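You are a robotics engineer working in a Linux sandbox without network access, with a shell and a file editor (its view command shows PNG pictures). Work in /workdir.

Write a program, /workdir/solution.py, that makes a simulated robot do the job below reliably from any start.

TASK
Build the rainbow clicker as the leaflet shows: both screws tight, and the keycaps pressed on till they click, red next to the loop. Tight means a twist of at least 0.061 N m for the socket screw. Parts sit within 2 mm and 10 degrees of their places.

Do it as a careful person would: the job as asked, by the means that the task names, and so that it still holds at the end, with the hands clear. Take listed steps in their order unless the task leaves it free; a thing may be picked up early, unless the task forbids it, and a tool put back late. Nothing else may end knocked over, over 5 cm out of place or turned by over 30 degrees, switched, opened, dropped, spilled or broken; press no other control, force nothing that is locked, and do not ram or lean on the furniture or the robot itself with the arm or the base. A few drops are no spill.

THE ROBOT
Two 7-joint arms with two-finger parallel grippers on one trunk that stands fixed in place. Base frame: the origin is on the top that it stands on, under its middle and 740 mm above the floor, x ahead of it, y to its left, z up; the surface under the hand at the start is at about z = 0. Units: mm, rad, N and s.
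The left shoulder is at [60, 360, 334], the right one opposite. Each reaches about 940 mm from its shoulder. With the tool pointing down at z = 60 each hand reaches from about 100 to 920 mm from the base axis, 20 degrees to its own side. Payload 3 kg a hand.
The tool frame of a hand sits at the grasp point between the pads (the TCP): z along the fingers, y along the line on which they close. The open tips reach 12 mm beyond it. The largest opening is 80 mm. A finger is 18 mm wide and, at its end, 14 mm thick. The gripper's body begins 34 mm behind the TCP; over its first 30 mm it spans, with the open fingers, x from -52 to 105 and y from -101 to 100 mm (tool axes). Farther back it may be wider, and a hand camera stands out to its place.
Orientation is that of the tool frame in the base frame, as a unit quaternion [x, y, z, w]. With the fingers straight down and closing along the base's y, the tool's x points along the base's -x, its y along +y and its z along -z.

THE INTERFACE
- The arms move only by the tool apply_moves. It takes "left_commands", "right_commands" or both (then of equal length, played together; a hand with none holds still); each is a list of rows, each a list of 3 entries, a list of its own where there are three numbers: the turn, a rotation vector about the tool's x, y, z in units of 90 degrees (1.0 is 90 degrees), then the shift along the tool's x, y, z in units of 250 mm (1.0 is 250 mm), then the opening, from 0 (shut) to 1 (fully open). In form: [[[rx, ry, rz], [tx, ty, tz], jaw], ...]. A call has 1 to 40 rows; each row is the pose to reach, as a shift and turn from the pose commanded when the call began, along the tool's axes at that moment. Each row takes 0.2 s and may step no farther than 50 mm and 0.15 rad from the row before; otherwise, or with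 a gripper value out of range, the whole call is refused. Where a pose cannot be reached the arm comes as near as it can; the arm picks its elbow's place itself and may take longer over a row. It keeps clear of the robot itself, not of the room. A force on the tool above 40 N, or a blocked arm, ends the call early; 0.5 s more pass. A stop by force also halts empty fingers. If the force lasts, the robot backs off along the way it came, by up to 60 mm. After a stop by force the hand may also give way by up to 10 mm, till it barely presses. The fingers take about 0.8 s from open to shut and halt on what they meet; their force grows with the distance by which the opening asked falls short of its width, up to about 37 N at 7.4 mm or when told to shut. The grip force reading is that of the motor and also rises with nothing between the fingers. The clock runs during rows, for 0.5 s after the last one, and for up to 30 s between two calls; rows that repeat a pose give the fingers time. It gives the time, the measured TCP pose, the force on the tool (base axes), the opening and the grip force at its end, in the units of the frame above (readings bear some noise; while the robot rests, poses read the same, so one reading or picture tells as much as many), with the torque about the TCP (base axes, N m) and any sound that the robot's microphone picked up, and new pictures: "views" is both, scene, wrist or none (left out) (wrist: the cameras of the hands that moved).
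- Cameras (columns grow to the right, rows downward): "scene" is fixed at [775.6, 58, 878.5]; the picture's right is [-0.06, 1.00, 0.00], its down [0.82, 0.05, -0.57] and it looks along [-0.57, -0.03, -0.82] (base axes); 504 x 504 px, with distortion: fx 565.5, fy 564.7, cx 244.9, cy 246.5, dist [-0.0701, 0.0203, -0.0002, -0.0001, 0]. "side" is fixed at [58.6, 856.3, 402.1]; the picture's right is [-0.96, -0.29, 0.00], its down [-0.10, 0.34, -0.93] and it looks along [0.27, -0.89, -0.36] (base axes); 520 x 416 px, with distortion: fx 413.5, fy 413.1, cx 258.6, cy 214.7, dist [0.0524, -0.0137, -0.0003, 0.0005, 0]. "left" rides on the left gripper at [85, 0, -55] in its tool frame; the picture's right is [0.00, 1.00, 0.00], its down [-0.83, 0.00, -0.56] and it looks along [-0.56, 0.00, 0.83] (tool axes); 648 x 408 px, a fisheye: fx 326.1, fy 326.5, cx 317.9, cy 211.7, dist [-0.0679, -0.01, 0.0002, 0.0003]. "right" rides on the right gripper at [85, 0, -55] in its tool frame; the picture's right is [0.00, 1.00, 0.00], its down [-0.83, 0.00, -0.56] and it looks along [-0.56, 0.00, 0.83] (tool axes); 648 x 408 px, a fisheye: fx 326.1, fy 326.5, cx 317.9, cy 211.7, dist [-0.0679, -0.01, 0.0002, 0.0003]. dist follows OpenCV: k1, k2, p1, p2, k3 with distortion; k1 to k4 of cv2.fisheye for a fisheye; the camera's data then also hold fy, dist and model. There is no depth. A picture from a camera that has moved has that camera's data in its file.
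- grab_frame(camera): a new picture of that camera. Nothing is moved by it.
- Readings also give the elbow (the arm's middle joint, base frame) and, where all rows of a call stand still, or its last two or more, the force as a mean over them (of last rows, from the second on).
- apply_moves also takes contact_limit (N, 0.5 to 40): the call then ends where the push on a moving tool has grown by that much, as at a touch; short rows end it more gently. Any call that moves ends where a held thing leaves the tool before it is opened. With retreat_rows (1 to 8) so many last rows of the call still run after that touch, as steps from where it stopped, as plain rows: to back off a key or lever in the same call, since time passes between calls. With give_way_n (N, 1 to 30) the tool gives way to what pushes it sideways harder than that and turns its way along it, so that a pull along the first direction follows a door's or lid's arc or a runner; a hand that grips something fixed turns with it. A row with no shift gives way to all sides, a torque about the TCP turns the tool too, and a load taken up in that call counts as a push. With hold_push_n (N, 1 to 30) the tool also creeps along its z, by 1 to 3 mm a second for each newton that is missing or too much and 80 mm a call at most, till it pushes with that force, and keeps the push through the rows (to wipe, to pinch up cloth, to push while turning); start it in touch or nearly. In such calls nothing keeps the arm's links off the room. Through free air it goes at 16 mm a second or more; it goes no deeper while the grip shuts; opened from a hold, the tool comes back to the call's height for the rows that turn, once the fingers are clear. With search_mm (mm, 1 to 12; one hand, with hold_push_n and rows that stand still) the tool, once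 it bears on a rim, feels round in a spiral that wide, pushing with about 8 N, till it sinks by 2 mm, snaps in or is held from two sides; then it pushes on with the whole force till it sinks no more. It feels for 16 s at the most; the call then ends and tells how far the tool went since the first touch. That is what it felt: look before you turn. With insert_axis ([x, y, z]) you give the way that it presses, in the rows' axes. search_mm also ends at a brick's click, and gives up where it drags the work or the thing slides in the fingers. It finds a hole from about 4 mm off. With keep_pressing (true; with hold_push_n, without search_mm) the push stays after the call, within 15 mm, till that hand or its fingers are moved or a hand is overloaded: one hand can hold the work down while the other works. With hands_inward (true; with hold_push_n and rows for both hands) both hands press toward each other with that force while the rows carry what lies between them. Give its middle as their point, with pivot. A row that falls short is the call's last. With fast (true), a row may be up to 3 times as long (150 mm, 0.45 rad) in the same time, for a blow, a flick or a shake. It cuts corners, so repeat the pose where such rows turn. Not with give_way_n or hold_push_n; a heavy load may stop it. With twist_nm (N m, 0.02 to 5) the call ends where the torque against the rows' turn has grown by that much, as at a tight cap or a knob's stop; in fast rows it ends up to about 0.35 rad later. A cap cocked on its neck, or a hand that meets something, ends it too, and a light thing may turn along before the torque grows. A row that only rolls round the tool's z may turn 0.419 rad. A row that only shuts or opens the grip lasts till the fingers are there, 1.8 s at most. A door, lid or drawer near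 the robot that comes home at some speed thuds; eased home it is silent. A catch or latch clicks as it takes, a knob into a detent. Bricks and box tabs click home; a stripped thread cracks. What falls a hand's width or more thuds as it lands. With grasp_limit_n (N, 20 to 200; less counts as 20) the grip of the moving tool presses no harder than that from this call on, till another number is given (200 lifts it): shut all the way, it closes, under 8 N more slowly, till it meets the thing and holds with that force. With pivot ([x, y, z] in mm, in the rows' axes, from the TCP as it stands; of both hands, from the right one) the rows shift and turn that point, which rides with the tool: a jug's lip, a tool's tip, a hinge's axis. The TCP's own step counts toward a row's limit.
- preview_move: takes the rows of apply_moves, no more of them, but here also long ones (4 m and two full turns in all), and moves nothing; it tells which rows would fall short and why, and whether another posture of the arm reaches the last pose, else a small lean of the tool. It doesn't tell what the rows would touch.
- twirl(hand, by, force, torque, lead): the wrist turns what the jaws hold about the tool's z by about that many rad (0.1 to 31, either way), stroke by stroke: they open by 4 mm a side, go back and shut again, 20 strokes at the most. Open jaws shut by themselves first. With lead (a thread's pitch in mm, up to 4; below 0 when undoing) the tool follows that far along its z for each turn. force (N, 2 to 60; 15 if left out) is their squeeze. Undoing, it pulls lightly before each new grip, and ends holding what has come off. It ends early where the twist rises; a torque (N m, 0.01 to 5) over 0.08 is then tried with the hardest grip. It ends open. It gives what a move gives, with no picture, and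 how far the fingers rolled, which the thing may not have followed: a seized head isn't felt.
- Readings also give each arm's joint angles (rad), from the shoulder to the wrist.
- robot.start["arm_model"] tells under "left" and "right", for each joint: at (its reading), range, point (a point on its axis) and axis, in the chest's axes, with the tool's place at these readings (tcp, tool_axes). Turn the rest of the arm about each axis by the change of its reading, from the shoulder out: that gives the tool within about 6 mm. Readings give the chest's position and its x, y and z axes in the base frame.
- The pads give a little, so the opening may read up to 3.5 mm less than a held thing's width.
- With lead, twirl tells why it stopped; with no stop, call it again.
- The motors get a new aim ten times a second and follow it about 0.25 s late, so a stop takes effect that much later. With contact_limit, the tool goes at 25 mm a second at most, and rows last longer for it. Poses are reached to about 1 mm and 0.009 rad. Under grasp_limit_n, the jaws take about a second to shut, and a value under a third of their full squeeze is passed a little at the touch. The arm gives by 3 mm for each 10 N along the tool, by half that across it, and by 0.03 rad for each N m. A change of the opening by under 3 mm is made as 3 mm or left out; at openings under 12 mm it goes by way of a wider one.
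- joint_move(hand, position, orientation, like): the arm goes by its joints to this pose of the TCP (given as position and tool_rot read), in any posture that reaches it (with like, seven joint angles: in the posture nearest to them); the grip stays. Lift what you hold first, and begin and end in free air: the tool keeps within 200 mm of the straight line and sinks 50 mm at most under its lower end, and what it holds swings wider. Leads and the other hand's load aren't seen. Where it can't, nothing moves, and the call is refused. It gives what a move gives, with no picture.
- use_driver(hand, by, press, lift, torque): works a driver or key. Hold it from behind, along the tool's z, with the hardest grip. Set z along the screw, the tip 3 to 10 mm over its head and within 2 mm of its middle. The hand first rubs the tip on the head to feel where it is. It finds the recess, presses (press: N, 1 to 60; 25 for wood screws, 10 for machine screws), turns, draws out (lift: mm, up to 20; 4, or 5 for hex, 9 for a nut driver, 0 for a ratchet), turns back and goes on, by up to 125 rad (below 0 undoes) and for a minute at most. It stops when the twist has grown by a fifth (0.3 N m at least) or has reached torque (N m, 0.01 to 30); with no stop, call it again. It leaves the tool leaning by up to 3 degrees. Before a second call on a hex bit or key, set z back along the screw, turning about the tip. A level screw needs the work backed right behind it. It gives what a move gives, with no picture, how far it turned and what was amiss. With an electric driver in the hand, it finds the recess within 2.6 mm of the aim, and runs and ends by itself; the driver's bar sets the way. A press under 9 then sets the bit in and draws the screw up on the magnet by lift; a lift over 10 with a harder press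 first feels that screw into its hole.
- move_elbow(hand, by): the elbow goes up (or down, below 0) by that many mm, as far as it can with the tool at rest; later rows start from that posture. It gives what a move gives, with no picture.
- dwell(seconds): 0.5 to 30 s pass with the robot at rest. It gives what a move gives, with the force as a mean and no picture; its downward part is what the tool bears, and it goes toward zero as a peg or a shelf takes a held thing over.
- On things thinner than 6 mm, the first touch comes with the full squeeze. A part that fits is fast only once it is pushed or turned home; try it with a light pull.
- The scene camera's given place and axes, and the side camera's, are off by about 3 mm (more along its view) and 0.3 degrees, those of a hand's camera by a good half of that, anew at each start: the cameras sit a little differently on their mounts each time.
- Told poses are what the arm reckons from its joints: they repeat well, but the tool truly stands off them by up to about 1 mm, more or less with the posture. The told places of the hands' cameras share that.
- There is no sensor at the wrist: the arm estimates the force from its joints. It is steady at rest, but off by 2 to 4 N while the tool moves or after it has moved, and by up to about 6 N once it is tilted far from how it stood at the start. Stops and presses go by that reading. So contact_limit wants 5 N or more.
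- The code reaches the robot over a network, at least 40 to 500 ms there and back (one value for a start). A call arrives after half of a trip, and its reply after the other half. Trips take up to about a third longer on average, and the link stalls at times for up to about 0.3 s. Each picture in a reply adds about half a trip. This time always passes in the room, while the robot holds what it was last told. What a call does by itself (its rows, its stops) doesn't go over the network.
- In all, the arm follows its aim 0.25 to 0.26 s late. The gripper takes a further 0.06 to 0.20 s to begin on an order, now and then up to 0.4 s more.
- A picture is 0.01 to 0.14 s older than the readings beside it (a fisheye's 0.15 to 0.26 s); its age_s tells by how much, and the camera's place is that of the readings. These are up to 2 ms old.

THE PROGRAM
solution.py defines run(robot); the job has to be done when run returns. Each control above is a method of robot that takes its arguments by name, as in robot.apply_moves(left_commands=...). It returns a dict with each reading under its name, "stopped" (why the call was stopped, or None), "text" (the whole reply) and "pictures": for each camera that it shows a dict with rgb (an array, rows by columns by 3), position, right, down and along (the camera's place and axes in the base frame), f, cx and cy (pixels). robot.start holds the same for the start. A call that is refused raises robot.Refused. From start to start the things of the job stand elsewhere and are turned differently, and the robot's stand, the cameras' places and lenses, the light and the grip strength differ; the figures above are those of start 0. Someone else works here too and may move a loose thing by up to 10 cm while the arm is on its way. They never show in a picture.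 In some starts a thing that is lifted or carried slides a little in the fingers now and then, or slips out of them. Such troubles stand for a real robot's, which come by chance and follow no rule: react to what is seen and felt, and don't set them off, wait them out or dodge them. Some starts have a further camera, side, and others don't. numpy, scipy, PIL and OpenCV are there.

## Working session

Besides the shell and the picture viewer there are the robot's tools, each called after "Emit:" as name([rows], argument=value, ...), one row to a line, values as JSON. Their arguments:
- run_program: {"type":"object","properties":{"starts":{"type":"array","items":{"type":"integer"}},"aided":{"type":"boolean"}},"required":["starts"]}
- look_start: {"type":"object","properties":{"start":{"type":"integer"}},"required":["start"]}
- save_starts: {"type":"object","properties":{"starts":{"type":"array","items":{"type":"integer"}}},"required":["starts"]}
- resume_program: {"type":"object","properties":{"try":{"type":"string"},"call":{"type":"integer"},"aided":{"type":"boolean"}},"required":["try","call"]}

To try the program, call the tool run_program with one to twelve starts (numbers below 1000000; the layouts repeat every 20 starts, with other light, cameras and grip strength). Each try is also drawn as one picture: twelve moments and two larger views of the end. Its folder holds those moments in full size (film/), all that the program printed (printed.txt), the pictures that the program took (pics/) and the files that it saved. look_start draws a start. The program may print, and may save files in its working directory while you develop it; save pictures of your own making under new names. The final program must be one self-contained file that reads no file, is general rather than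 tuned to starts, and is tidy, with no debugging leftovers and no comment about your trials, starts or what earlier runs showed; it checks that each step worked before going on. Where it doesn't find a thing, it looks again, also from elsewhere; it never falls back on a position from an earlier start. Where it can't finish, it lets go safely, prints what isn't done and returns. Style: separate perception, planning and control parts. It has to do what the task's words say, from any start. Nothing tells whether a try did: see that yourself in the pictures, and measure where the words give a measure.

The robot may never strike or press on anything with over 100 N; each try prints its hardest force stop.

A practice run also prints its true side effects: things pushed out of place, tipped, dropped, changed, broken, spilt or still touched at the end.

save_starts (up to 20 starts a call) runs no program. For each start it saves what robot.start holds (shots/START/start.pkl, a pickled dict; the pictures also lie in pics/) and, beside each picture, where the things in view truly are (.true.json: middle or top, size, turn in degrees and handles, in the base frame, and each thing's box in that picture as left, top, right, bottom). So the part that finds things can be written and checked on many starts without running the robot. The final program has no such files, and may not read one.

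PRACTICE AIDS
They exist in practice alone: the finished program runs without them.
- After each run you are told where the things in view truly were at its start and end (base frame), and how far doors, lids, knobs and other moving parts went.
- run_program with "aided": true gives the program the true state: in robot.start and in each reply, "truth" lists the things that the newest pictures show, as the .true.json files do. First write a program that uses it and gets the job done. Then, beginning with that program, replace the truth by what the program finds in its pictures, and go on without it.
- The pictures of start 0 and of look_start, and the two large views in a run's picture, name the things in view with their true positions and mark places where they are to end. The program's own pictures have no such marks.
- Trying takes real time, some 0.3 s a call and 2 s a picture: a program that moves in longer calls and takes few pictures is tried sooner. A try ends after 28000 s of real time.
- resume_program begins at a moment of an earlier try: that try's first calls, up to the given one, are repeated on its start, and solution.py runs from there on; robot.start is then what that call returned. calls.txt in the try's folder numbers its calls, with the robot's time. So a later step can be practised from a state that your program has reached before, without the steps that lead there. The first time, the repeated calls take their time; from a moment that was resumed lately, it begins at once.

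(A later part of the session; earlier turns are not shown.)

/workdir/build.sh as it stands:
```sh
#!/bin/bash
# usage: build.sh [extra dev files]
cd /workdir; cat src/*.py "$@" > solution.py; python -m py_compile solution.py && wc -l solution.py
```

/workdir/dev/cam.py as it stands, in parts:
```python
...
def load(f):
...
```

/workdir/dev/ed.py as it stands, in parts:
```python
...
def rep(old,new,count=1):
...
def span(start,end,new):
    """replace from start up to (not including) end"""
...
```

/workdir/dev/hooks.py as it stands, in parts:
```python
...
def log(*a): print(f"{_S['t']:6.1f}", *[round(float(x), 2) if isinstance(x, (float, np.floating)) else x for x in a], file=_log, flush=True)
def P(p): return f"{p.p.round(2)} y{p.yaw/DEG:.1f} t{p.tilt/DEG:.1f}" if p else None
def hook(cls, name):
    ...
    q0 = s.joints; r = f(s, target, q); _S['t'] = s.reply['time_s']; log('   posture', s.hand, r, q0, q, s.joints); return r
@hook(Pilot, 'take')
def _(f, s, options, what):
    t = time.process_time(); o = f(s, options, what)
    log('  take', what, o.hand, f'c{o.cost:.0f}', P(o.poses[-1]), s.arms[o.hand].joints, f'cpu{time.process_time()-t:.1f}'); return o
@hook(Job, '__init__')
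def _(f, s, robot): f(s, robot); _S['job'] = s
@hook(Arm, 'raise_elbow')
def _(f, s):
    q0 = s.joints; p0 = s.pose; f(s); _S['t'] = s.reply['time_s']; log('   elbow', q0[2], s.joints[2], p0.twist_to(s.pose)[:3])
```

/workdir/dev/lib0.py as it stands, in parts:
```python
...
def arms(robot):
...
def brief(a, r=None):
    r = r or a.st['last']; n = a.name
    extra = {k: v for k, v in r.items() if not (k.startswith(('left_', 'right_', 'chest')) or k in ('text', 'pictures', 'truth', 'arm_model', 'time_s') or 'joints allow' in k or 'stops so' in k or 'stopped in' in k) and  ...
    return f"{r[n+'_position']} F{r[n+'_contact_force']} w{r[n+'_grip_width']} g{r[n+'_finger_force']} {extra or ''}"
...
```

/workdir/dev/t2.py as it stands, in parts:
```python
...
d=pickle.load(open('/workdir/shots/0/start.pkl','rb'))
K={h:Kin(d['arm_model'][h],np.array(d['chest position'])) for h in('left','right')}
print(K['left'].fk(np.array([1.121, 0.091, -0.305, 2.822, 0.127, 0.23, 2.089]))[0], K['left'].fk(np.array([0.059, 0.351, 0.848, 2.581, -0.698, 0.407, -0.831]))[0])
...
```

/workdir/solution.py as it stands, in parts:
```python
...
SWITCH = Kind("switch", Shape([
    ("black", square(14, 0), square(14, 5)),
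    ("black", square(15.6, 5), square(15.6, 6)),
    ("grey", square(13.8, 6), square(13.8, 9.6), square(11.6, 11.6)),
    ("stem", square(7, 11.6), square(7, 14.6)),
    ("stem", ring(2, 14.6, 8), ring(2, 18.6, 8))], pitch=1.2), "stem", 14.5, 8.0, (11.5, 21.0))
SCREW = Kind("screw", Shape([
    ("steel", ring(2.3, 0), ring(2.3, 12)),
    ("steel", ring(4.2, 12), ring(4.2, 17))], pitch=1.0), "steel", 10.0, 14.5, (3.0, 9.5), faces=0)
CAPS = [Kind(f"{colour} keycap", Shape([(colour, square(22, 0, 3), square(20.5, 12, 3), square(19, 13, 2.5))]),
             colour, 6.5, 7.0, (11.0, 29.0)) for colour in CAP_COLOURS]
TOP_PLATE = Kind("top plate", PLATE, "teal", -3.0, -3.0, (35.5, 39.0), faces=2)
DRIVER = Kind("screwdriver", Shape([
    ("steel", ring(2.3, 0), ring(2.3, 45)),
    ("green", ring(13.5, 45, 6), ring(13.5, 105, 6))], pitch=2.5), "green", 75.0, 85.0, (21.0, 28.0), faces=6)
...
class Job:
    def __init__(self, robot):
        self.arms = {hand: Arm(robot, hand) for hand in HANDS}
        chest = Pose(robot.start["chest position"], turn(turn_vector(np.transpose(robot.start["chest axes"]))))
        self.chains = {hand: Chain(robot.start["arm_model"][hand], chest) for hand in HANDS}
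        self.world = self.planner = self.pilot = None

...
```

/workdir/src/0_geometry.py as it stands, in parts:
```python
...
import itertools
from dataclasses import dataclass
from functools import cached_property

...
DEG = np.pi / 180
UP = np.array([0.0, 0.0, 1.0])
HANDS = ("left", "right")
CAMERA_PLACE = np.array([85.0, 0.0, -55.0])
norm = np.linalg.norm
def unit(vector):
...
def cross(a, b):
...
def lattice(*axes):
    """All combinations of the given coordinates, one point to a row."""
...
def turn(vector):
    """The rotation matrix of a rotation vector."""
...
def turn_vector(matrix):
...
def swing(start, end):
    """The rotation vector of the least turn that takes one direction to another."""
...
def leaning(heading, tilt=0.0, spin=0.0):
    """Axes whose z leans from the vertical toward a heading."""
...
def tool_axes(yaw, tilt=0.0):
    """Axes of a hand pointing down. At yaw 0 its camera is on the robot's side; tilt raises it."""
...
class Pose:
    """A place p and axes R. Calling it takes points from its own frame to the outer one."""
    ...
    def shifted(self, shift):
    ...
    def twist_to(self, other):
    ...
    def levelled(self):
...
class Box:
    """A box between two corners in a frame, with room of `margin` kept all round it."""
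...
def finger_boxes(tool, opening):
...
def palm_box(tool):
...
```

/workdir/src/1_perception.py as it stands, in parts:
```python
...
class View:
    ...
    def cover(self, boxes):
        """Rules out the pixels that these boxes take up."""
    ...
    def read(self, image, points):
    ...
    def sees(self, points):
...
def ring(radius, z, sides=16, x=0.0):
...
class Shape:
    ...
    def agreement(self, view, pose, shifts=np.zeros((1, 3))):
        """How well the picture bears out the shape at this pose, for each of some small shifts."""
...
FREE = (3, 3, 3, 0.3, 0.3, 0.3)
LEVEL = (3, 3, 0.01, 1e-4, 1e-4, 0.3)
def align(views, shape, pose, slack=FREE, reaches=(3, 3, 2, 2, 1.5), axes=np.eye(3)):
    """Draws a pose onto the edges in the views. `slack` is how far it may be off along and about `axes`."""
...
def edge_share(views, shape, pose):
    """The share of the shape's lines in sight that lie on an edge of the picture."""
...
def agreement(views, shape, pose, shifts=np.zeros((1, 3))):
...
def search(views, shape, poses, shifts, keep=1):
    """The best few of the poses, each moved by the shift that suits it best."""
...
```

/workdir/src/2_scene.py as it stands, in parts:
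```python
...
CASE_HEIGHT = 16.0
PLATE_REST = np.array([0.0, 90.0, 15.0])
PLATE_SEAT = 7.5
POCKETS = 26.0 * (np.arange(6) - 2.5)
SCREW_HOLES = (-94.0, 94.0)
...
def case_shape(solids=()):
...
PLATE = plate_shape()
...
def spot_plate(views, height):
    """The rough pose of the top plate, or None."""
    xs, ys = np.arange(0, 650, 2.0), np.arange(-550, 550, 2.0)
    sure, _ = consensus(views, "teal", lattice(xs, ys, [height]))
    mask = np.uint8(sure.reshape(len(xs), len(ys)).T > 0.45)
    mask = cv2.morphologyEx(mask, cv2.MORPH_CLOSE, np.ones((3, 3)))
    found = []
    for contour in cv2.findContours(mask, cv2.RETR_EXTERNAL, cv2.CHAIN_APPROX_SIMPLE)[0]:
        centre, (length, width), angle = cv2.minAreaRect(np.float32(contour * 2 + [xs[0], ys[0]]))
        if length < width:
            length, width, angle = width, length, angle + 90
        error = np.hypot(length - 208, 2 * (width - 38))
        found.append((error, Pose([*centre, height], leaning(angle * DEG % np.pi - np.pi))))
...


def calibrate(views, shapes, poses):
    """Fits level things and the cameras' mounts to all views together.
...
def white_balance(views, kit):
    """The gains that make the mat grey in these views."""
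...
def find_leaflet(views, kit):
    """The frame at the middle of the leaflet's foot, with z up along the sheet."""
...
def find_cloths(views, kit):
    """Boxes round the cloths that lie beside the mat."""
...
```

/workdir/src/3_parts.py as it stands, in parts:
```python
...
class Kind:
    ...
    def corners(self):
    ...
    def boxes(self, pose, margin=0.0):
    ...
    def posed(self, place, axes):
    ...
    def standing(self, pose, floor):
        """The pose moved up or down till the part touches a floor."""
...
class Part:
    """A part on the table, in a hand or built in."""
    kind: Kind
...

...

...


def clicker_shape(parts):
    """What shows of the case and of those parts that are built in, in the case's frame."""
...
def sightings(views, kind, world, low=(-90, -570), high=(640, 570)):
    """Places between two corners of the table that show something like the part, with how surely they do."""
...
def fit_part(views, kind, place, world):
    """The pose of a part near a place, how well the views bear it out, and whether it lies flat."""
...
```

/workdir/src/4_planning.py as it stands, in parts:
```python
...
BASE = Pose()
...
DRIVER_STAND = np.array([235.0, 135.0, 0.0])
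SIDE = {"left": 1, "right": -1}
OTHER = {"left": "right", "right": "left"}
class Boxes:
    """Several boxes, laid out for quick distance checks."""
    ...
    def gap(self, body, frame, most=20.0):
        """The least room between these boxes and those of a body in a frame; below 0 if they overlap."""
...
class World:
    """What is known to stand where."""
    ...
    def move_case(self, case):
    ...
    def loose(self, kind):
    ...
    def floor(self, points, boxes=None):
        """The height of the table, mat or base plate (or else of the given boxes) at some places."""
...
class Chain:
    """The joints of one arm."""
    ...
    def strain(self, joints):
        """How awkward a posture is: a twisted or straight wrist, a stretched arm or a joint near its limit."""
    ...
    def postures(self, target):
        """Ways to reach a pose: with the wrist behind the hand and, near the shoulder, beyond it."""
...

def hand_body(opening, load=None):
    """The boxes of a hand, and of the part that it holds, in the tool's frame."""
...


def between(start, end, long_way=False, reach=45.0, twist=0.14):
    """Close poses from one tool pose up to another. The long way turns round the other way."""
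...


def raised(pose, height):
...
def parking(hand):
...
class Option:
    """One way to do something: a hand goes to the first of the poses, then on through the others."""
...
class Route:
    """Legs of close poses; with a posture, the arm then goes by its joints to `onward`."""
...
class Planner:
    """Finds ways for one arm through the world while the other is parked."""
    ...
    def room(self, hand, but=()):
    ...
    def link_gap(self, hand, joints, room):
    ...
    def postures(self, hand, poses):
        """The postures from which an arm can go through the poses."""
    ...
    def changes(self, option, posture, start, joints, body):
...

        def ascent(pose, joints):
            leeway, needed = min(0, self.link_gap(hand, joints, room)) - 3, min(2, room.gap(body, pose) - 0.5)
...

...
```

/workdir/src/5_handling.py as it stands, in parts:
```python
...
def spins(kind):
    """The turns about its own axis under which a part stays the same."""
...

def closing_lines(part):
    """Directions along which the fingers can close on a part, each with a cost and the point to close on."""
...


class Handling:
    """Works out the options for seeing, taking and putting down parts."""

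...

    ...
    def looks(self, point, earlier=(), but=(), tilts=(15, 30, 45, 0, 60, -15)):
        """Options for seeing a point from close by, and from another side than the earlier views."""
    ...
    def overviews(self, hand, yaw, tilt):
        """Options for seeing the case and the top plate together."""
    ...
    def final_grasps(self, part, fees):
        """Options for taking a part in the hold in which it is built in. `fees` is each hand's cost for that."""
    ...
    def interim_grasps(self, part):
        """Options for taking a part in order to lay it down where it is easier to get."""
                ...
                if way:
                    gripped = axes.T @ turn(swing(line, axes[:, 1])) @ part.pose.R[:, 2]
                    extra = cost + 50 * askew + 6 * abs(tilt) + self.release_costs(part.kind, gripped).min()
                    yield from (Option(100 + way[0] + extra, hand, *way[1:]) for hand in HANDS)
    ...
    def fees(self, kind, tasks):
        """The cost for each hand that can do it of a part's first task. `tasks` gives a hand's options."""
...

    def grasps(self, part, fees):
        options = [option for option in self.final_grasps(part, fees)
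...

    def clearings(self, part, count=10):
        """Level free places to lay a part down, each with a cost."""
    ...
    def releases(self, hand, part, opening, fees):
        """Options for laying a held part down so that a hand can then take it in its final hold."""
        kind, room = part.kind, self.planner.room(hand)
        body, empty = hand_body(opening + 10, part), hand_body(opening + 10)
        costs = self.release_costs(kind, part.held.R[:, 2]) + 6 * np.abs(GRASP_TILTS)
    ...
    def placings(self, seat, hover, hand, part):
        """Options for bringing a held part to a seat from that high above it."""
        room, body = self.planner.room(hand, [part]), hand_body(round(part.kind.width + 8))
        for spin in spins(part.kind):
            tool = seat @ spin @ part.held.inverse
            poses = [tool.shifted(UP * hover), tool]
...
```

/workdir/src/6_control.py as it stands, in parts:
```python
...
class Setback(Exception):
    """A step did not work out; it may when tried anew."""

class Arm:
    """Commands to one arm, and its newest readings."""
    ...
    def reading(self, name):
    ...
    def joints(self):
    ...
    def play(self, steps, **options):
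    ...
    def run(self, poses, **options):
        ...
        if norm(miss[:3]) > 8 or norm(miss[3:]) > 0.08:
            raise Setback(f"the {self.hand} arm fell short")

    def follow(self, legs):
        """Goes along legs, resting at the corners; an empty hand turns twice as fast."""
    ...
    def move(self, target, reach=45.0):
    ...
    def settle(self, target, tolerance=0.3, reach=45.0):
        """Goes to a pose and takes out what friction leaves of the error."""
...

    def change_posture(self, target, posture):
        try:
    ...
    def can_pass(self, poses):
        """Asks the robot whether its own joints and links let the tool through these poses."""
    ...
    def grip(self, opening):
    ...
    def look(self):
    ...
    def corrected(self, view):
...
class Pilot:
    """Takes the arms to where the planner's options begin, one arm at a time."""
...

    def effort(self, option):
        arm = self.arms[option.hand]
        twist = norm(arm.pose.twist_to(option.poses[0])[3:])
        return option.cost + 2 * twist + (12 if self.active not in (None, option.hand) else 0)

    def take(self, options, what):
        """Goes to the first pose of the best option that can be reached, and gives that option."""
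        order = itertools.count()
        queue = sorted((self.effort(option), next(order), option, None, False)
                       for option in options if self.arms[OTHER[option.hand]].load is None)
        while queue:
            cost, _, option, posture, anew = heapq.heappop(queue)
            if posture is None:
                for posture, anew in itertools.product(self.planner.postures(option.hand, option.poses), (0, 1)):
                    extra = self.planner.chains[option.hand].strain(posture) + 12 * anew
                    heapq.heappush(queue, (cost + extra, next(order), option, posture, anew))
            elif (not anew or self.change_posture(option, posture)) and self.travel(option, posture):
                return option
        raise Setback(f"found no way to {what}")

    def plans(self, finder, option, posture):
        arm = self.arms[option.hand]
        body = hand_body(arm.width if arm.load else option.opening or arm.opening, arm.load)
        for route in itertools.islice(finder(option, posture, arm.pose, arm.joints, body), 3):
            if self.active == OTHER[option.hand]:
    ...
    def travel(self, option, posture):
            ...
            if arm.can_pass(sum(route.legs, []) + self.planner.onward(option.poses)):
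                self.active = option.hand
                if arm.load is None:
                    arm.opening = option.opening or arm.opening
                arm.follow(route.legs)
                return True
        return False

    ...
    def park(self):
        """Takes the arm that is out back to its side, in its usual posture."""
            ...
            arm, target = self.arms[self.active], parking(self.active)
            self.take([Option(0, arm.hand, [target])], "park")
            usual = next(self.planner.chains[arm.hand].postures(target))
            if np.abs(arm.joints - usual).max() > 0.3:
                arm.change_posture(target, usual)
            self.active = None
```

```bash
cd /workdir && cat > /tmp/e.py <<'E'
exec(open('dev/ed.py').read())
span('    def grasps(self, part, fees):','    def clearings','')
rep('''            tool = seat @ spin @ part.held.inverse''','''            tool = self.world.case @ seat @ spin @ part.held.inverse''')
rep('"""Options for bringing a held part to a seat from that high above it."""','"""Options for bringing a held part to a seat in the case from that high above it."""')
rep('''class Arm:''','''class NoWay(Setback):
    """The arms cannot get to a pose."""


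class Arm:''')
rep('raise Setback(f"the {self.hand} arm fell short")','raise NoWay(f"the {self.hand} arm fell short")')
rep('''    def change_posture(self, target, posture):''','''    def nudge(self, shift, pace=8.0, **options):
        """Shifts the commanded pose, whatever the tool bears on."""
        count = int(norm(shift) / pace) + 1
        return self.play([Pose(shift @ self.pose.R * k / count) for k in range(1, count + 1)], **options)

    def press(self, depth):
        """Pushes down by that much and takes back what the tool did not go. Tells whether it clicked."""
        goal = self.pose.p[2] - depth
        self.nudge(-UP * depth, pace=2.0)
        clicked, stuck = bool(self.reply.get("heard")), self.pose.p[2] - goal
        if stuck > 0.9 and not self.reply["stopped"]:
            self.nudge(UP * (stuck - 0.6), pace=4.0)
        return clicked or bool(self.reply.get("heard"))

    def change_posture(self, target, posture):''')
span('    def effort(self','    def plans(self','''    def effort(self, option):
        arm, goal = self.arms[option.hand], option.poses[0]
        twist = arm.pose.twist_to(goal)
        return (option.cost + 2 * norm(twist[3:]) + 0.005 * norm(twist[:3])
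                + 0.08 * max(0, -SIDE[option.hand] * goal.p[1]) + 10 * (self.active == OTHER[option.hand]))

    def take(self, options, what, limit=np.inf):
        """Goes to the first pose of the best option that can be reached; gives that option and its arm."""
        order = itertools.count()
        queue = sorted((self.effort(option), next(order), option, None, False)
                       for option in options if self.arms[OTHER[option.hand]].load is None)
        while queue and queue[0][0] < limit:
            cost, _, option, posture, anew = heapq.heappop(queue)
            if posture is None:
                for posture, anew in itertools.product(self.planner.postures(option.hand, option.poses), (0, 1)):
                    extra = self.planner.chains[option.hand].strain(posture) + 12 * anew
                    heapq.heappush(queue, (cost + extra, next(order), option, posture, anew))
                continue
            with suppress(NoWay):
                if (not anew or self.change_posture(option, posture)) and self.travel(option, posture):
                    return option, self.arms[option.hand]
        raise NoWay(f"found no way to {what}")

''')
rep('''            self.active = option.hand
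            if norm(arm.pose.p - route.legs[-1][-1].p) > 10:
                arm.follow(route.legs)
            if arm.change_posture(route.onward, route.posture):
                return True
''','''            if arm.can_pass(route.legs[0]):
                self.active = option.hand
                if norm(arm.pose.p - route.legs[0][-1].p) > 10:
                    arm.follow(route.legs)
                return arm.change_posture(route.onward, route.posture)
''')
span('            self.take([Option(0, arm.hand, [target])], "park")','            self.active = None','''            usual = next(self.planner.chains[arm.hand].postures(target))
            try:
                self.take([Option(0, arm.hand, [target])], "park")
            except NoWay:
                arm.nudge(UP * max(20, 260 - arm.pose.p[2]), pace=30)
            if np.abs(arm.joints - usual).max() > 0.3:
                arm.change_posture(target, usual)
            if norm(arm.pose.p - target.p) > 30:
                raise Setback(f"the {arm.hand} arm cannot get out of the way")
''')
span('        def ascent(pose, joints):',None,'''        def ascents(pose, joints):
            leeway, needed = min(0, self.link_gap(hand, joints, room)) - 3, min(2, room.gap(body, pose) - 0.5)
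            for height, back in lattice([300, 220], [0, 80, 160]):
                corner = pose @ Pose([0, 0, -back])
                path = between(pose, corner) + between(corner, raised(corner, height))
                track = self.track(hand, path, joints, room, leeway)
                if track and all(room.gap(body, step) > needed for step in path):
                    yield path, track[-1]

        for fall, above in itertools.islice(ascents(option.poses[0], posture), 1):
            yield from (Route([rise], fall[-1], above) for rise, _ in ascents(start, joints))


''')
rep("from dataclasses import dataclass\nfrom functools import cached_property","from contextlib import suppress\nfrom dataclasses import dataclass\nfrom functools import cached_property, lru_cache, partial")
span('def hand_body','def between','''@lru_cache(maxsize=None)
def hand_body(opening, kind=None, held=None):
    """The boxes of a hand, and of the part that it holds, in the tool's frame."""
    camera = Pose(CAMERA_PLACE, turn([0, -34 * DEG, 0]))
    return Boxes(finger_boxes(BASE, opening) + (kind.boxes(held) if kind else []) + [
        palm_box(BASE), Box(BASE, (-32, -101, -110), (32, 101, -60), 1),
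        Box(BASE, (-52, -25, -79), (-27, 25, -41), 0.5), Box(BASE, (20, -12, -100), (88, 12, -68), 1),
        Box(camera, (-8, -14, -25), (19.5, 14, -3), 1)])


''')
rep("hand_body(opening + 10, part), hand_body","hand_body(opening + 10, kind, part.held), hand_body")
rep("body = hand_body(arm.width if arm.load else option.opening or arm.opening, arm.load)","body = hand_body(arm.width, arm.load.kind, arm.load.held) if arm.load else hand_body(option.opening or arm.opening)")
E
python /tmp/e.py
cat > src/7_job.py <<'E'
# ======================================================================================
# The job: finding things
# ======================================================================================

# Camera places (for the left hand) and tilts from which the whole table is seen.
SURVEY = [(400, 400, 380, 34), (270, 300, 370, 42), (270, 150, 370, 48), (400, 110, 380, 32)]
# How many parts of each kind lie about, the easiest to tell first.
STOCK = {**dict.fromkeys(CAPS, 1), SWITCH: len(POCKETS), SCREW: len(SCREW_HOLES)}


class Scout:
    """Takes the cameras round the table and keeps the model of the room up to date."""

    def __init__(self, robot):
        self.arms = {hand: Arm(robot, hand) for hand in HANDS}
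        chest = Pose(robot.start["chest position"], turn(turn_vector(np.transpose(robot.start["chest axes"]))))
        self.chains = {hand: Chain(robot.start["arm_model"][hand], chest) for hand in HANDS}
        self.world = self.handling = self.pilot = None
        self.dead_ends, self.surveys = [], 0

    def survey_poses(self, hand):
        """The poses of a survey; each later survey looks from somewhat elsewhere."""
        stray = min(self.surveys, 1) * leaning(2.4 * self.surveys)[:, 0]
        for x, y, z, tilt in SURVEY:
            axes = tool_axes(0.3 * stray[1], tilt * DEG)
            yield Pose([x, y * SIDE[hand], z] + 30 * stray - axes @ CAMERA_PLACE, axes)

    def first_survey(self):
        for arm in self.arms.values():
            above = raised(arm.pose, 345)
            arm.follow([between(arm.pose, above), between(above, parking(arm.hand))])
        views = []
        for hand in ("left", "right"):
            for pose in self.survey_poses(hand):
                self.arms[hand].move(pose)
                views.append(self.arms[hand].look())
            if hand == "left":
                self.arms[hand].move(parking(hand))
        self.surveys += 1
        return views

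    def survey(self):
        views = []
        for hand in sorted(HANDS, key=lambda hand: hand != self.pilot.active):
            for pose in self.survey_poses(hand):
                with suppress(NoWay):
                    views.append(self.view([Option(0, hand, [pose], 80.0)], "the table"))
        self.surveys += 1
        return views

    def view(self, options, what):
        return self.pilot.take(options, f"see {what}")[1].look()

    def fit_kit(self, views, plate, case):
        """Measures the kit and the cameras."""
        (plate, case), mounts = calibrate(views, [PLATE, case_shape()], [plate, case])
        kit = Pose([*case.p[:2], (case.p[2] - CASE_HEIGHT + plate.p[2] - PLATE_REST[2]) / 2], leaning(case.yaw))
        for hand, arm in self.arms.items():
            own = [view for view in views if view.hand == hand]
            arm.mount, arm.gains = mounts[hand], arm.gains * white_balance(own, kit)
            for view in own:
                arm.corrected(view)
        return kit, TOP_PLATE.standing(plate, kit.p[2] + PLATE_REST[2] - 6), kit.shifted(UP * CASE_HEIGHT)

    def furnish(self, world, plate, active):
        world.parts = [Part(TOP_PLATE, plate, measured=True, flat=True),
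                       Part(DRIVER, world.kit @ Pose(DRIVER_STAND), flat=True)]
        planner = Planner(self.chains, world)
        self.world, self.handling, self.pilot = world, Handling(planner), Pilot(self.arms, planner, active)

    def learn_table(self):
        views = self.first_survey()
        plate = spot_plate(views, 18)
        plate = search(views, PLATE, [plate], lattice(*[np.arange(-4, 5)] * 2, np.arange(-8, 9, 2)))[0]
        kit, plate, case = self.fit_kit(views, plate, plate @ Pose(UP * CASE_HEIGHT - PLATE_REST))
        scenery = find_leaflet(views, kit), find_cloths(views, kit)
        self.furnish(World(kit, case, *scenery), plate, "right")
        for hand in ("right", "left"):
            for yaw, tilt in np.array([(0, 0), (-80, 10), (0, 40), (90, 0), (170, 10)]) * DEG:
                with suppress(NoWay):
                    views.append(self.view(self.handling.overviews(hand, -SIDE[hand] * yaw, tilt), "the kit"))
        kit, plate, case = self.fit_kit(views, plate, case)
        self.furnish(World(kit, case, *scenery), plate, self.pilot.active)
        for kind in STOCK:
            self.note(kind, sightings(views, kind, self.world))

    def note(self, kind, seen):
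        """Takes the likeliest of the sightings and of the known loose parts of a kind as its parts."""
        parts = self.world.loose(kind)
        for place, backing in seen:
            if all(norm((place - part.place)[:2]) > 14 for part in parts):
                backing *= 0.6 ** sum(other is kind and norm(place - at) < 14 for other, at in self.dead_ends)
                parts.append(Part(kind, kind.posed(place, np.eye(3)), backing))
        others = [part for part in self.world.parts if part not in parts]
        missing = STOCK.get(kind, 1) - sum(part.kind is kind for part in others)
        spare = 2 if missing and kind in (SWITCH, SCREW) else 0
        self.world.parts = others + sorted(parts, key=lambda part: -part.backing)[:missing + spare]

    def locate(self, kind):
        """Finds a loose part of a kind and measures how it lies."""
        for attempt in range(4):
            if attempt:
                self.note(kind, sightings(self.survey(), kind, self.world))
            for _ in range(6):
                part = max(self.world.loose(kind), key=lambda part: part.backing, default=None)
                if part and self.examine(part):
                    return part
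        raise Setback(f"cannot find the {kind.name}")

    def examine(self, part):
        """Looks at a part from close by. If it is not there, notes what is to be seen round about."""
        kind, place, views = part.kind, part.place, []
        while len(views) < 4:
            views.append(self.view(self.handling.looks(place, views, [part]), f"the {kind.name}"))
            if len(views) < (2 if kind.faces else 3):
                continue
            pose, flat = align(views, kind.shape, part.pose, LEVEL), True
            score = agreement(views, kind.shape, pose)[0] if part.flat else 0
            if score > kind.convincing:
                break
            seen = sightings(views[-2:], kind, self.world, place[:2] - 140, place[:2] + 140)
            near = [at for at, _ in seen if norm((at - place)[:2]) < 30]
            if near:
                pose, score, flat = fit_part(views, kind, min(near, key=lambda at: norm(at - place)), self.world)
            if not near or score < kind.convincing / 2 or (flat and score > kind.convincing + 0.1):
                break
        if score > kind.convincing:
            part.pose, part.flat, part.measured = pose, flat, True
            return True
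        self.dead_ends.append((kind, place))
        self.world.parts.remove(part)
        self.note(kind, [(at, backing) for at, backing in seen if backing > 0.3])
        return False


# ======================================================================================
# The job: handling the parts
# ======================================================================================

class Job(Scout):
    """Builds the clicker step by step, checking each step."""

    def __init__(self, robot):
        super().__init__(robot)
        self.fees = dict.fromkeys(HANDS, 0)

    def fetch(self, kind, tasks):
        """Takes a part in the hold that its tasks need, laying it down on the way if it lies badly."""
        self.fees = self.handling.fees(kind, tasks)
        for _ in range(5):
            part = self.locate(kind)
            try:
                grasps = self.handling.final_grasps(part, self.fees) if part.ready else []
                return self.pick(part, *self.pilot.take(grasps, f"take the {kind.name}", limit=110))
            except NoWay:
                grasps = self.handling.interim_grasps(part)
                self.lay_down(self.pick(part, *self.pilot.take(grasps, f"get at the {kind.name}")))
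        raise Setback(f"cannot get the {kind.name} to lie well")

    def pick(self, part, option, arm):
        kind, (above, grasp) = part.kind, option.poses
        view = arm.look()
        seen = align([view], kind.shape, part.pose, LEVEL)
        if view.sees(part.place) and agreement([view], kind.shape, seen)[0] < kind.convincing / 2:
            self.handling.failures.append(grasp)
            raise Setback(f"the {kind.name} is no longer where it was")
        held = grasp.inverse @ part.pose
        if part.ready and grasp.R[2, 2] < -0.99 and kind.faces:
            above, grasp = (seen @ part.pose.inverse @ pose for pose in option.poses)
        arm.move(above)
        arm.settle(grasp, reach=8)
        if not kind.faces and part.flat:
            arm.press(2.5)
            arm.settle(arm.pose.shifted(0.4 * UP))
        arm.grip(0.0)
        part.backing, part.measured, part.flat = 2.0, False, False
        if not 0.4 * kind.width < arm.width < option.opening - 3:
            self.handling.failures.append(grasp)
            raise Setback(f"missed the {kind.name}")
        arm.load, part.held = part, squeezed(kind, arm.pose.inverse @ grasp @ held)
        arm.move(above, reach=10)
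        return arm

    def lay_down(self, arm):
        options = self.handling.releases(arm.hand, arm.load, round(arm.width), self.fees)
        option, _ = self.pilot.take(options, f"lay the {arm.load.kind.name} down")
        arm.move(option.poses[1].shifted(3 * UP), reach=8)
        arm.press(3)
        self.let_go(arm)

    def let_go(self, arm, rise=28.0):
        part, arm.load = arm.load, None
        part.pose, part.held = arm.pose @ part.held, None
        arm.grip(max(arm.width + 9, 16))
        arm.nudge(UP * rise)
        return part

    def aim(self, arm, tasks, asides=(0,), slack=LEVEL, give=1.5):
        """Brings the held part over its seat and measures both there; gives the tool's pose at the seat."""
        part = arm.load
        option, _ = self.pilot.take(tasks(arm.hand, part), f"bring the {part.kind.name} to its place")
        seat = self.world.case.inverse @ option.poses[1] @ part.held
        views = []
        for aside in asides:
            if aside:
                arm.move(option.poses[0] @ Pose([0, aside, 0]))
            views.append(arm.look())
        self.measure_hold(part, views[-1], slack, give)
        self.measure_case(views, part)
        return self.world.case @ seat @ part.held.inverse

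    def measure_hold(self, part, view, slack, give):
        shape, expected = part.kind.shape, view.tool @ part.held
        pose = align([view], shape, expected, slack)
        if norm(pose.p - expected.p) > give or agreement([view], shape, pose)[0] < part.kind.convincing / 2:
            raise Setback(f"the {part.kind.name} has slid in the fingers")
        part.held = view.tool.inverse @ (pose if slack is FREE else Pose(pose.p, expected.R))

    def measure_case(self, views, load=None):
        for view in views if load else ():
            view.cover(load.kind.boxes(view.tool @ load.held, 0.5))
        shape = clicker_shape(self.world.parts)
        case = search(views, shape, [self.world.case], lattice(*[np.arange(-4, 4.1, 0.5)] * 2, [0]))[0]
        case = align(views, shape, case, LEVEL)
        if edge_share(views, shape, case) < 0.25:
            raise Setback("the case is not where it was")
        self.world.move_case(case)

    def feel_in(self, arm, tool, depth, spread):
        """Lowers the held part by `depth` into its seat, trying a little aside where it meets the rim."""
        for offset in np.vstack([np.zeros(3), ring(spread, 0, 4)[[0, 2, 1, 3]]]):
            arm.settle(tool.shifted(tool.levelled().R @ offset + UP * (depth + 1.5)), reach=8)
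            for left in (depth / 2, 0):
                arm.press(arm.pose.p[2] - tool.p[2] - left + 1)
                if arm.pose.p[2] - tool.p[2] > left + 1.3:
                    break
            else:
                return
            arm.nudge(UP * (tool.p[2] + depth + 1.5 - arm.pose.p[2]))
        self.handling.failures.append(tool)
        raise Setback(f"the {arm.load.kind.name} does not go in")

    def confirm(self, arm, part, seat):
        """Checks by eye that a part that was let go sits in its seat."""
        part.seat = seat
        view = arm.look()
        self.measure_case([view])

    def insert_switch(self, x):
        seat = Pose([x, 0, -5])
        tasks = partial(self.handling.placings, seat, 28)
        arm = self.fetch(SWITCH, tasks)
        self.feel_in(arm, self.aim(arm, tasks), depth=5, spread=1.3)
        self.confirm(arm, self.let_go(arm), seat)
        self.note(SWITCH, [])

    def mount_plate(self):
        seat = Pose(UP * PLATE_SEAT)
        tasks = partial(self.handling.placings, seat, 26)
        arm = self.fetch(TOP_PLATE, tasks)
        self.feel_in(arm, self.aim(arm, tasks, (-45, 45), FREE, 8), depth=5, spread=1.3)
        self.confirm(arm, self.let_go(arm), seat)

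    def steps(self):
        yield "finding the kit", self.learn_table
        for number, x in enumerate(POCKETS, 1):
            yield f"switch {number}", partial(self.insert_switch, x)
        yield "the top plate", self.mount_plate

    def recover(self):
        """Gets the hands free and off the table after a setback."""
        for arm in self.arms.values():
            if arm.load and arm.width > 0.3 * arm.load.kind.width:
                arm.nudge(UP * 15)
                self.lay_down(arm)
            elif arm.load:
                part = self.let_go(arm)
                part.pose = part.kind.standing(part.pose, self.world.floor(part.place))
            elif arm.opening == 0:
                arm.grip(arm.width + 8)
                arm.nudge(UP * 30)

    def attempt(self, step, tries=7):
        for remaining in range(tries, 0, -1):
            try:
                self.recover()
                return step()
            except Setback:
                if remaining == 1:
                    raise

    def build(self):
        for name, step in self.steps():
            self.attempt(step)
        self.pilot.park()


def run(robot):
    Job(robot).build()
E
cat > /tmp/e.py <<'E'
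exec(open('dev/ed.py').read())
rep('''class Handling:''','''def squeezed(kind, held):
    """A part's pose in the hand once the fingers have centred it and turned it square to them."""
    sideways = np.array([0.0, 1.0, 0.0])
    _, line, point = max(closing_lines(Part(kind, held), sideways), key=lambda entry: entry[1] @ sideways)
    return Pose(point * [1, 0, 1], turn(swing(line, sideways))) @ held.shifted(-point)


class Handling:''')
span('def closing_lines','def squeezed','''def closing_lines(part, wanted=None):
    """Directions along which the fingers can close on a part, each with a cost and the point to close on."""
    kind, pose, axis = part.kind, part.pose, part.pose.R[:, 2]
    if kind.faces or (wanted is None and abs(axis[2]) > 0.9):
        return [(0, (pose @ spin).R[:, 1], pose(kind.waist)) for spin in spins(kind)]
    across = unit(cross(axis, UP if wanted is None else cross(axis, wanted)))
    return [line for sign in (1, -1) for line in ((0, sign * across, pose(kind.waist)), (40, sign * axis, part.place))]


''')
rep('''                    gripped = axes.T @ turn(swing(line, axes[:, 1])) @ part.pose.R[:, 2]
''','''                    gripped = squeezed(part.kind, way[1][1].inverse @ part.pose).R[:, 2]
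''')
E
python /tmp/e.py
python - <<'E'
s=open('/workdir/dev/hooks.py').read()
a=s.index("@hook(Pilot, 'take')")
s=s[:a]+'''@hook(Pilot, 'take')
def _(f, s, options, what, **k):
    t = time.process_time(); o, a = f(s, options, what, **k); t = time.process_time() - t
    if not what.startswith(('see the kit', 'park', 'see the table')) or t > 2: log('  take', what, o.hand, f'c{o.cost:.0f}', P(o.poses[-1]), a.joints.round(1), f'cpu{t:.1f}')
    return o, a
@hook(Scout, '__init__')
def _(f, s, robot): f(s, robot); _S['job'] = s
_old = Setback.__init__
def _new(s, *a): _old(s, *a); log('SETBACK', *a, f"v{_S['n']-1}")
Setback.__init__ = _new
def T(kind, place):
    nm = {'switch': 'key switch', 'screw': 'socket screw', 'screwdriver': 'hex screwdriver', 'top plate': 'top plate'}.get(kind.name, 'keycap')
    ts = [t for t in _S['truth'] or [] if t['name'] == nm]
    if not ts: return ''
    t = min(ts, key=lambda t: norm(place - t['centre'])); return f"TRUE {(t['centre'] - place).round(1)} y{t['yaw']} t{t['tilt']}"
def C(kind, pose): return pose(UP * (kind.corners[:, 2].max() + kind.corners[:, 2].min()) / 2)
@hook(None, 'fit_part')
def _(f, views, kind, place, world):
    r = f(views, kind, place, world); log('  fit', kind.name, [v.n for v in views], P(r[0]), f's{r[1]:.2f}', r[2], T(kind, C(kind, r[0]))); return r
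@hook(Scout, 'learn_table')
def _(f, s):
    f(s); log('kit', P(s.world.kit), ' '.join(f'{p.kind.name[:3]}{p.place[:2].round()}{p.backing:.2f}' for p in s.world.parts))
_last = {}
@hook(None, 'align')
def _(f, views, shape, pose, *a, **k):
    r = f(views, shape, pose, *a, **k); fr = sys._getframe(2).f_code.co_name
    if fr not in ('fit_part', 'examine'):
        kind = next((k for k in [SWITCH, SCREW, TOP_PLATE, DRIVER] + CAPS if k.shape is shape), None)
        log('   ', fr, f'v{views[-1].n}', 'd', ((r.p - pose.p) @ views[-1].tool.levelled().R), (pose.twist_to(r)[3:] / DEG).round(1), f'ag{agreement(views, shape, r)[0]:.2f} es{edge_share(views, shape, r):.2f}', T(kind, C(kind, r)) if kind else '')
        pickle.dump((views[-1].n, fr, shape.solids, shape.marks, shape.pitch, r.p, r.R), open('fits.pkl', 'ab'))
    return r
@hook(Arm, 'press')
def _(f, s, depth):
    z = s.pose.p[2]; r = f(s, depth); log('    press', depth, 'went', z - s.pose.p[2], 'to', s.pose.p[2] - _S['job'].world.kit.p[2], s.reading('contact_force'), s.width); return r
@hook(Arm, 'grip')
def _(f, s, o):
    f(s, o)
    if o == 0: log('    grip', s.width, s.reading('contact_force'), s.reading('finger_force'))
@hook(Job, 'attempt')
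def _(f, s, step, **k):
    log('STEP', getattr(step, 'func', step).__name__, getattr(step, 'args', [''])[-1], f"real {time.time() - _S['t0']:.0f}")
    try: return f(s, step, **k)
    except Exception: log(traceback.format_exc()); raise
'''
open('/workdir/dev/hooks.py','w').write(s)
E
./build.sh dev/hooks.py; pip list 2>/dev/null | grep -i -E "flake|lint|ruff"
```

```text
1915 solution.py
```

Emit:
run_program(starts=[0], aided=true)

```text
start 0: the program ran to its end; ended at 840 s after 545 calls; force stops 1, the hardest at 48 N; side effects: none; picture: runs/016_start0/film.png
truly, at the start (base frame, mm): key switch middle [167.0, 190.0, 7.0], turned 40.0 degrees; key switch middle [200.0, 234.0, 17.0], turned 102.0 degrees; key switch middle [284.0, 280.0, 17.0], turned -49.0 degrees; key switch middle [480.0, 0.0, 9.0], turned -30.0 degrees; key switch middle [438.0, 57.0, 17.0], turned -90.0 degrees; key switch middle [205.0, 395.0, 9.0], turned 9.0 degrees; top plate middle [362.0, 36.0, 20.0], turned -85.0 degrees; keycap middle [354.0, -165.0, 14.0], turned -75.0 degrees; keycap middle [164.0, -239.0, 6.0], turned 135.0 degrees; keycap middle [382.0, -122.0, 14.0], turned 134.0 degrees; keycap middle [310.0, -105.0, 14.0], turned 29.0 degrees; keycap middle [358.0, -210.0, 14.0], turned -68.0 degrees; keycap middle [224.0, -198.0, 12.0], turned -34.0 degrees; socket screw middle [378.0, 210.0, 11.0], turned -95.0 degrees; socket screw middle [403.0, 140.0, 11.0], turned -94.0 degrees; hex screwdriver middle [427.0, -194.0, 60.0], turned -85.0 degrees
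truly, at the end (base frame, mm): key switch middle [282.0, -13.0, 28.0], turned 94.0 degrees; key switch middle [280.0, 13.0, 28.0], turned 94.0 degrees; key switch middle [275.0, 91.0, 28.0], turned 4.0 degrees; key switch middle [278.0, 39.0, 28.0], turned -176.0 degrees; key switch middle [276.0, 65.0, 28.0], turned 94.0 degrees; key switch middle [283.0, -39.0, 28.0], turned -86.0 degrees; top plate middle [279.0, 26.0, 28.0], turned 94.0 degrees; keycap middle [357.0, -168.0, 14.0], turned -76.0 degrees; keycap middle [164.0, -239.0, 6.0], turned 135.0 degrees; keycap middle [385.0, -125.0, 14.0], turned 133.0 degrees; keycap middle [314.0, -107.0, 14.0], turned 28.0 degrees; keycap middle [360.0, -213.0, 14.0], turned -69.0 degrees; keycap middle [225.0, -199.0, 11.0], turned -35.0 degrees; socket screw middle [388.0, 206.0, 11.0], turned -96.0 degrees; socket screw middle [412.0, 136.0, 11.0], turned -95.0 degrees; yellow t-shirt middle [422.0, 480.0, 33.0], its own corners (two of the hem, then the upper outer ends) [[434.0, 415.0, 1.0], [425.0, 463.0, 1.0], [518.0, 522.0, 1.0], [354.0, 420.0, 1.0]], the middle of its top edge [428.0, 559.0, 1.0], 19% lying open
```

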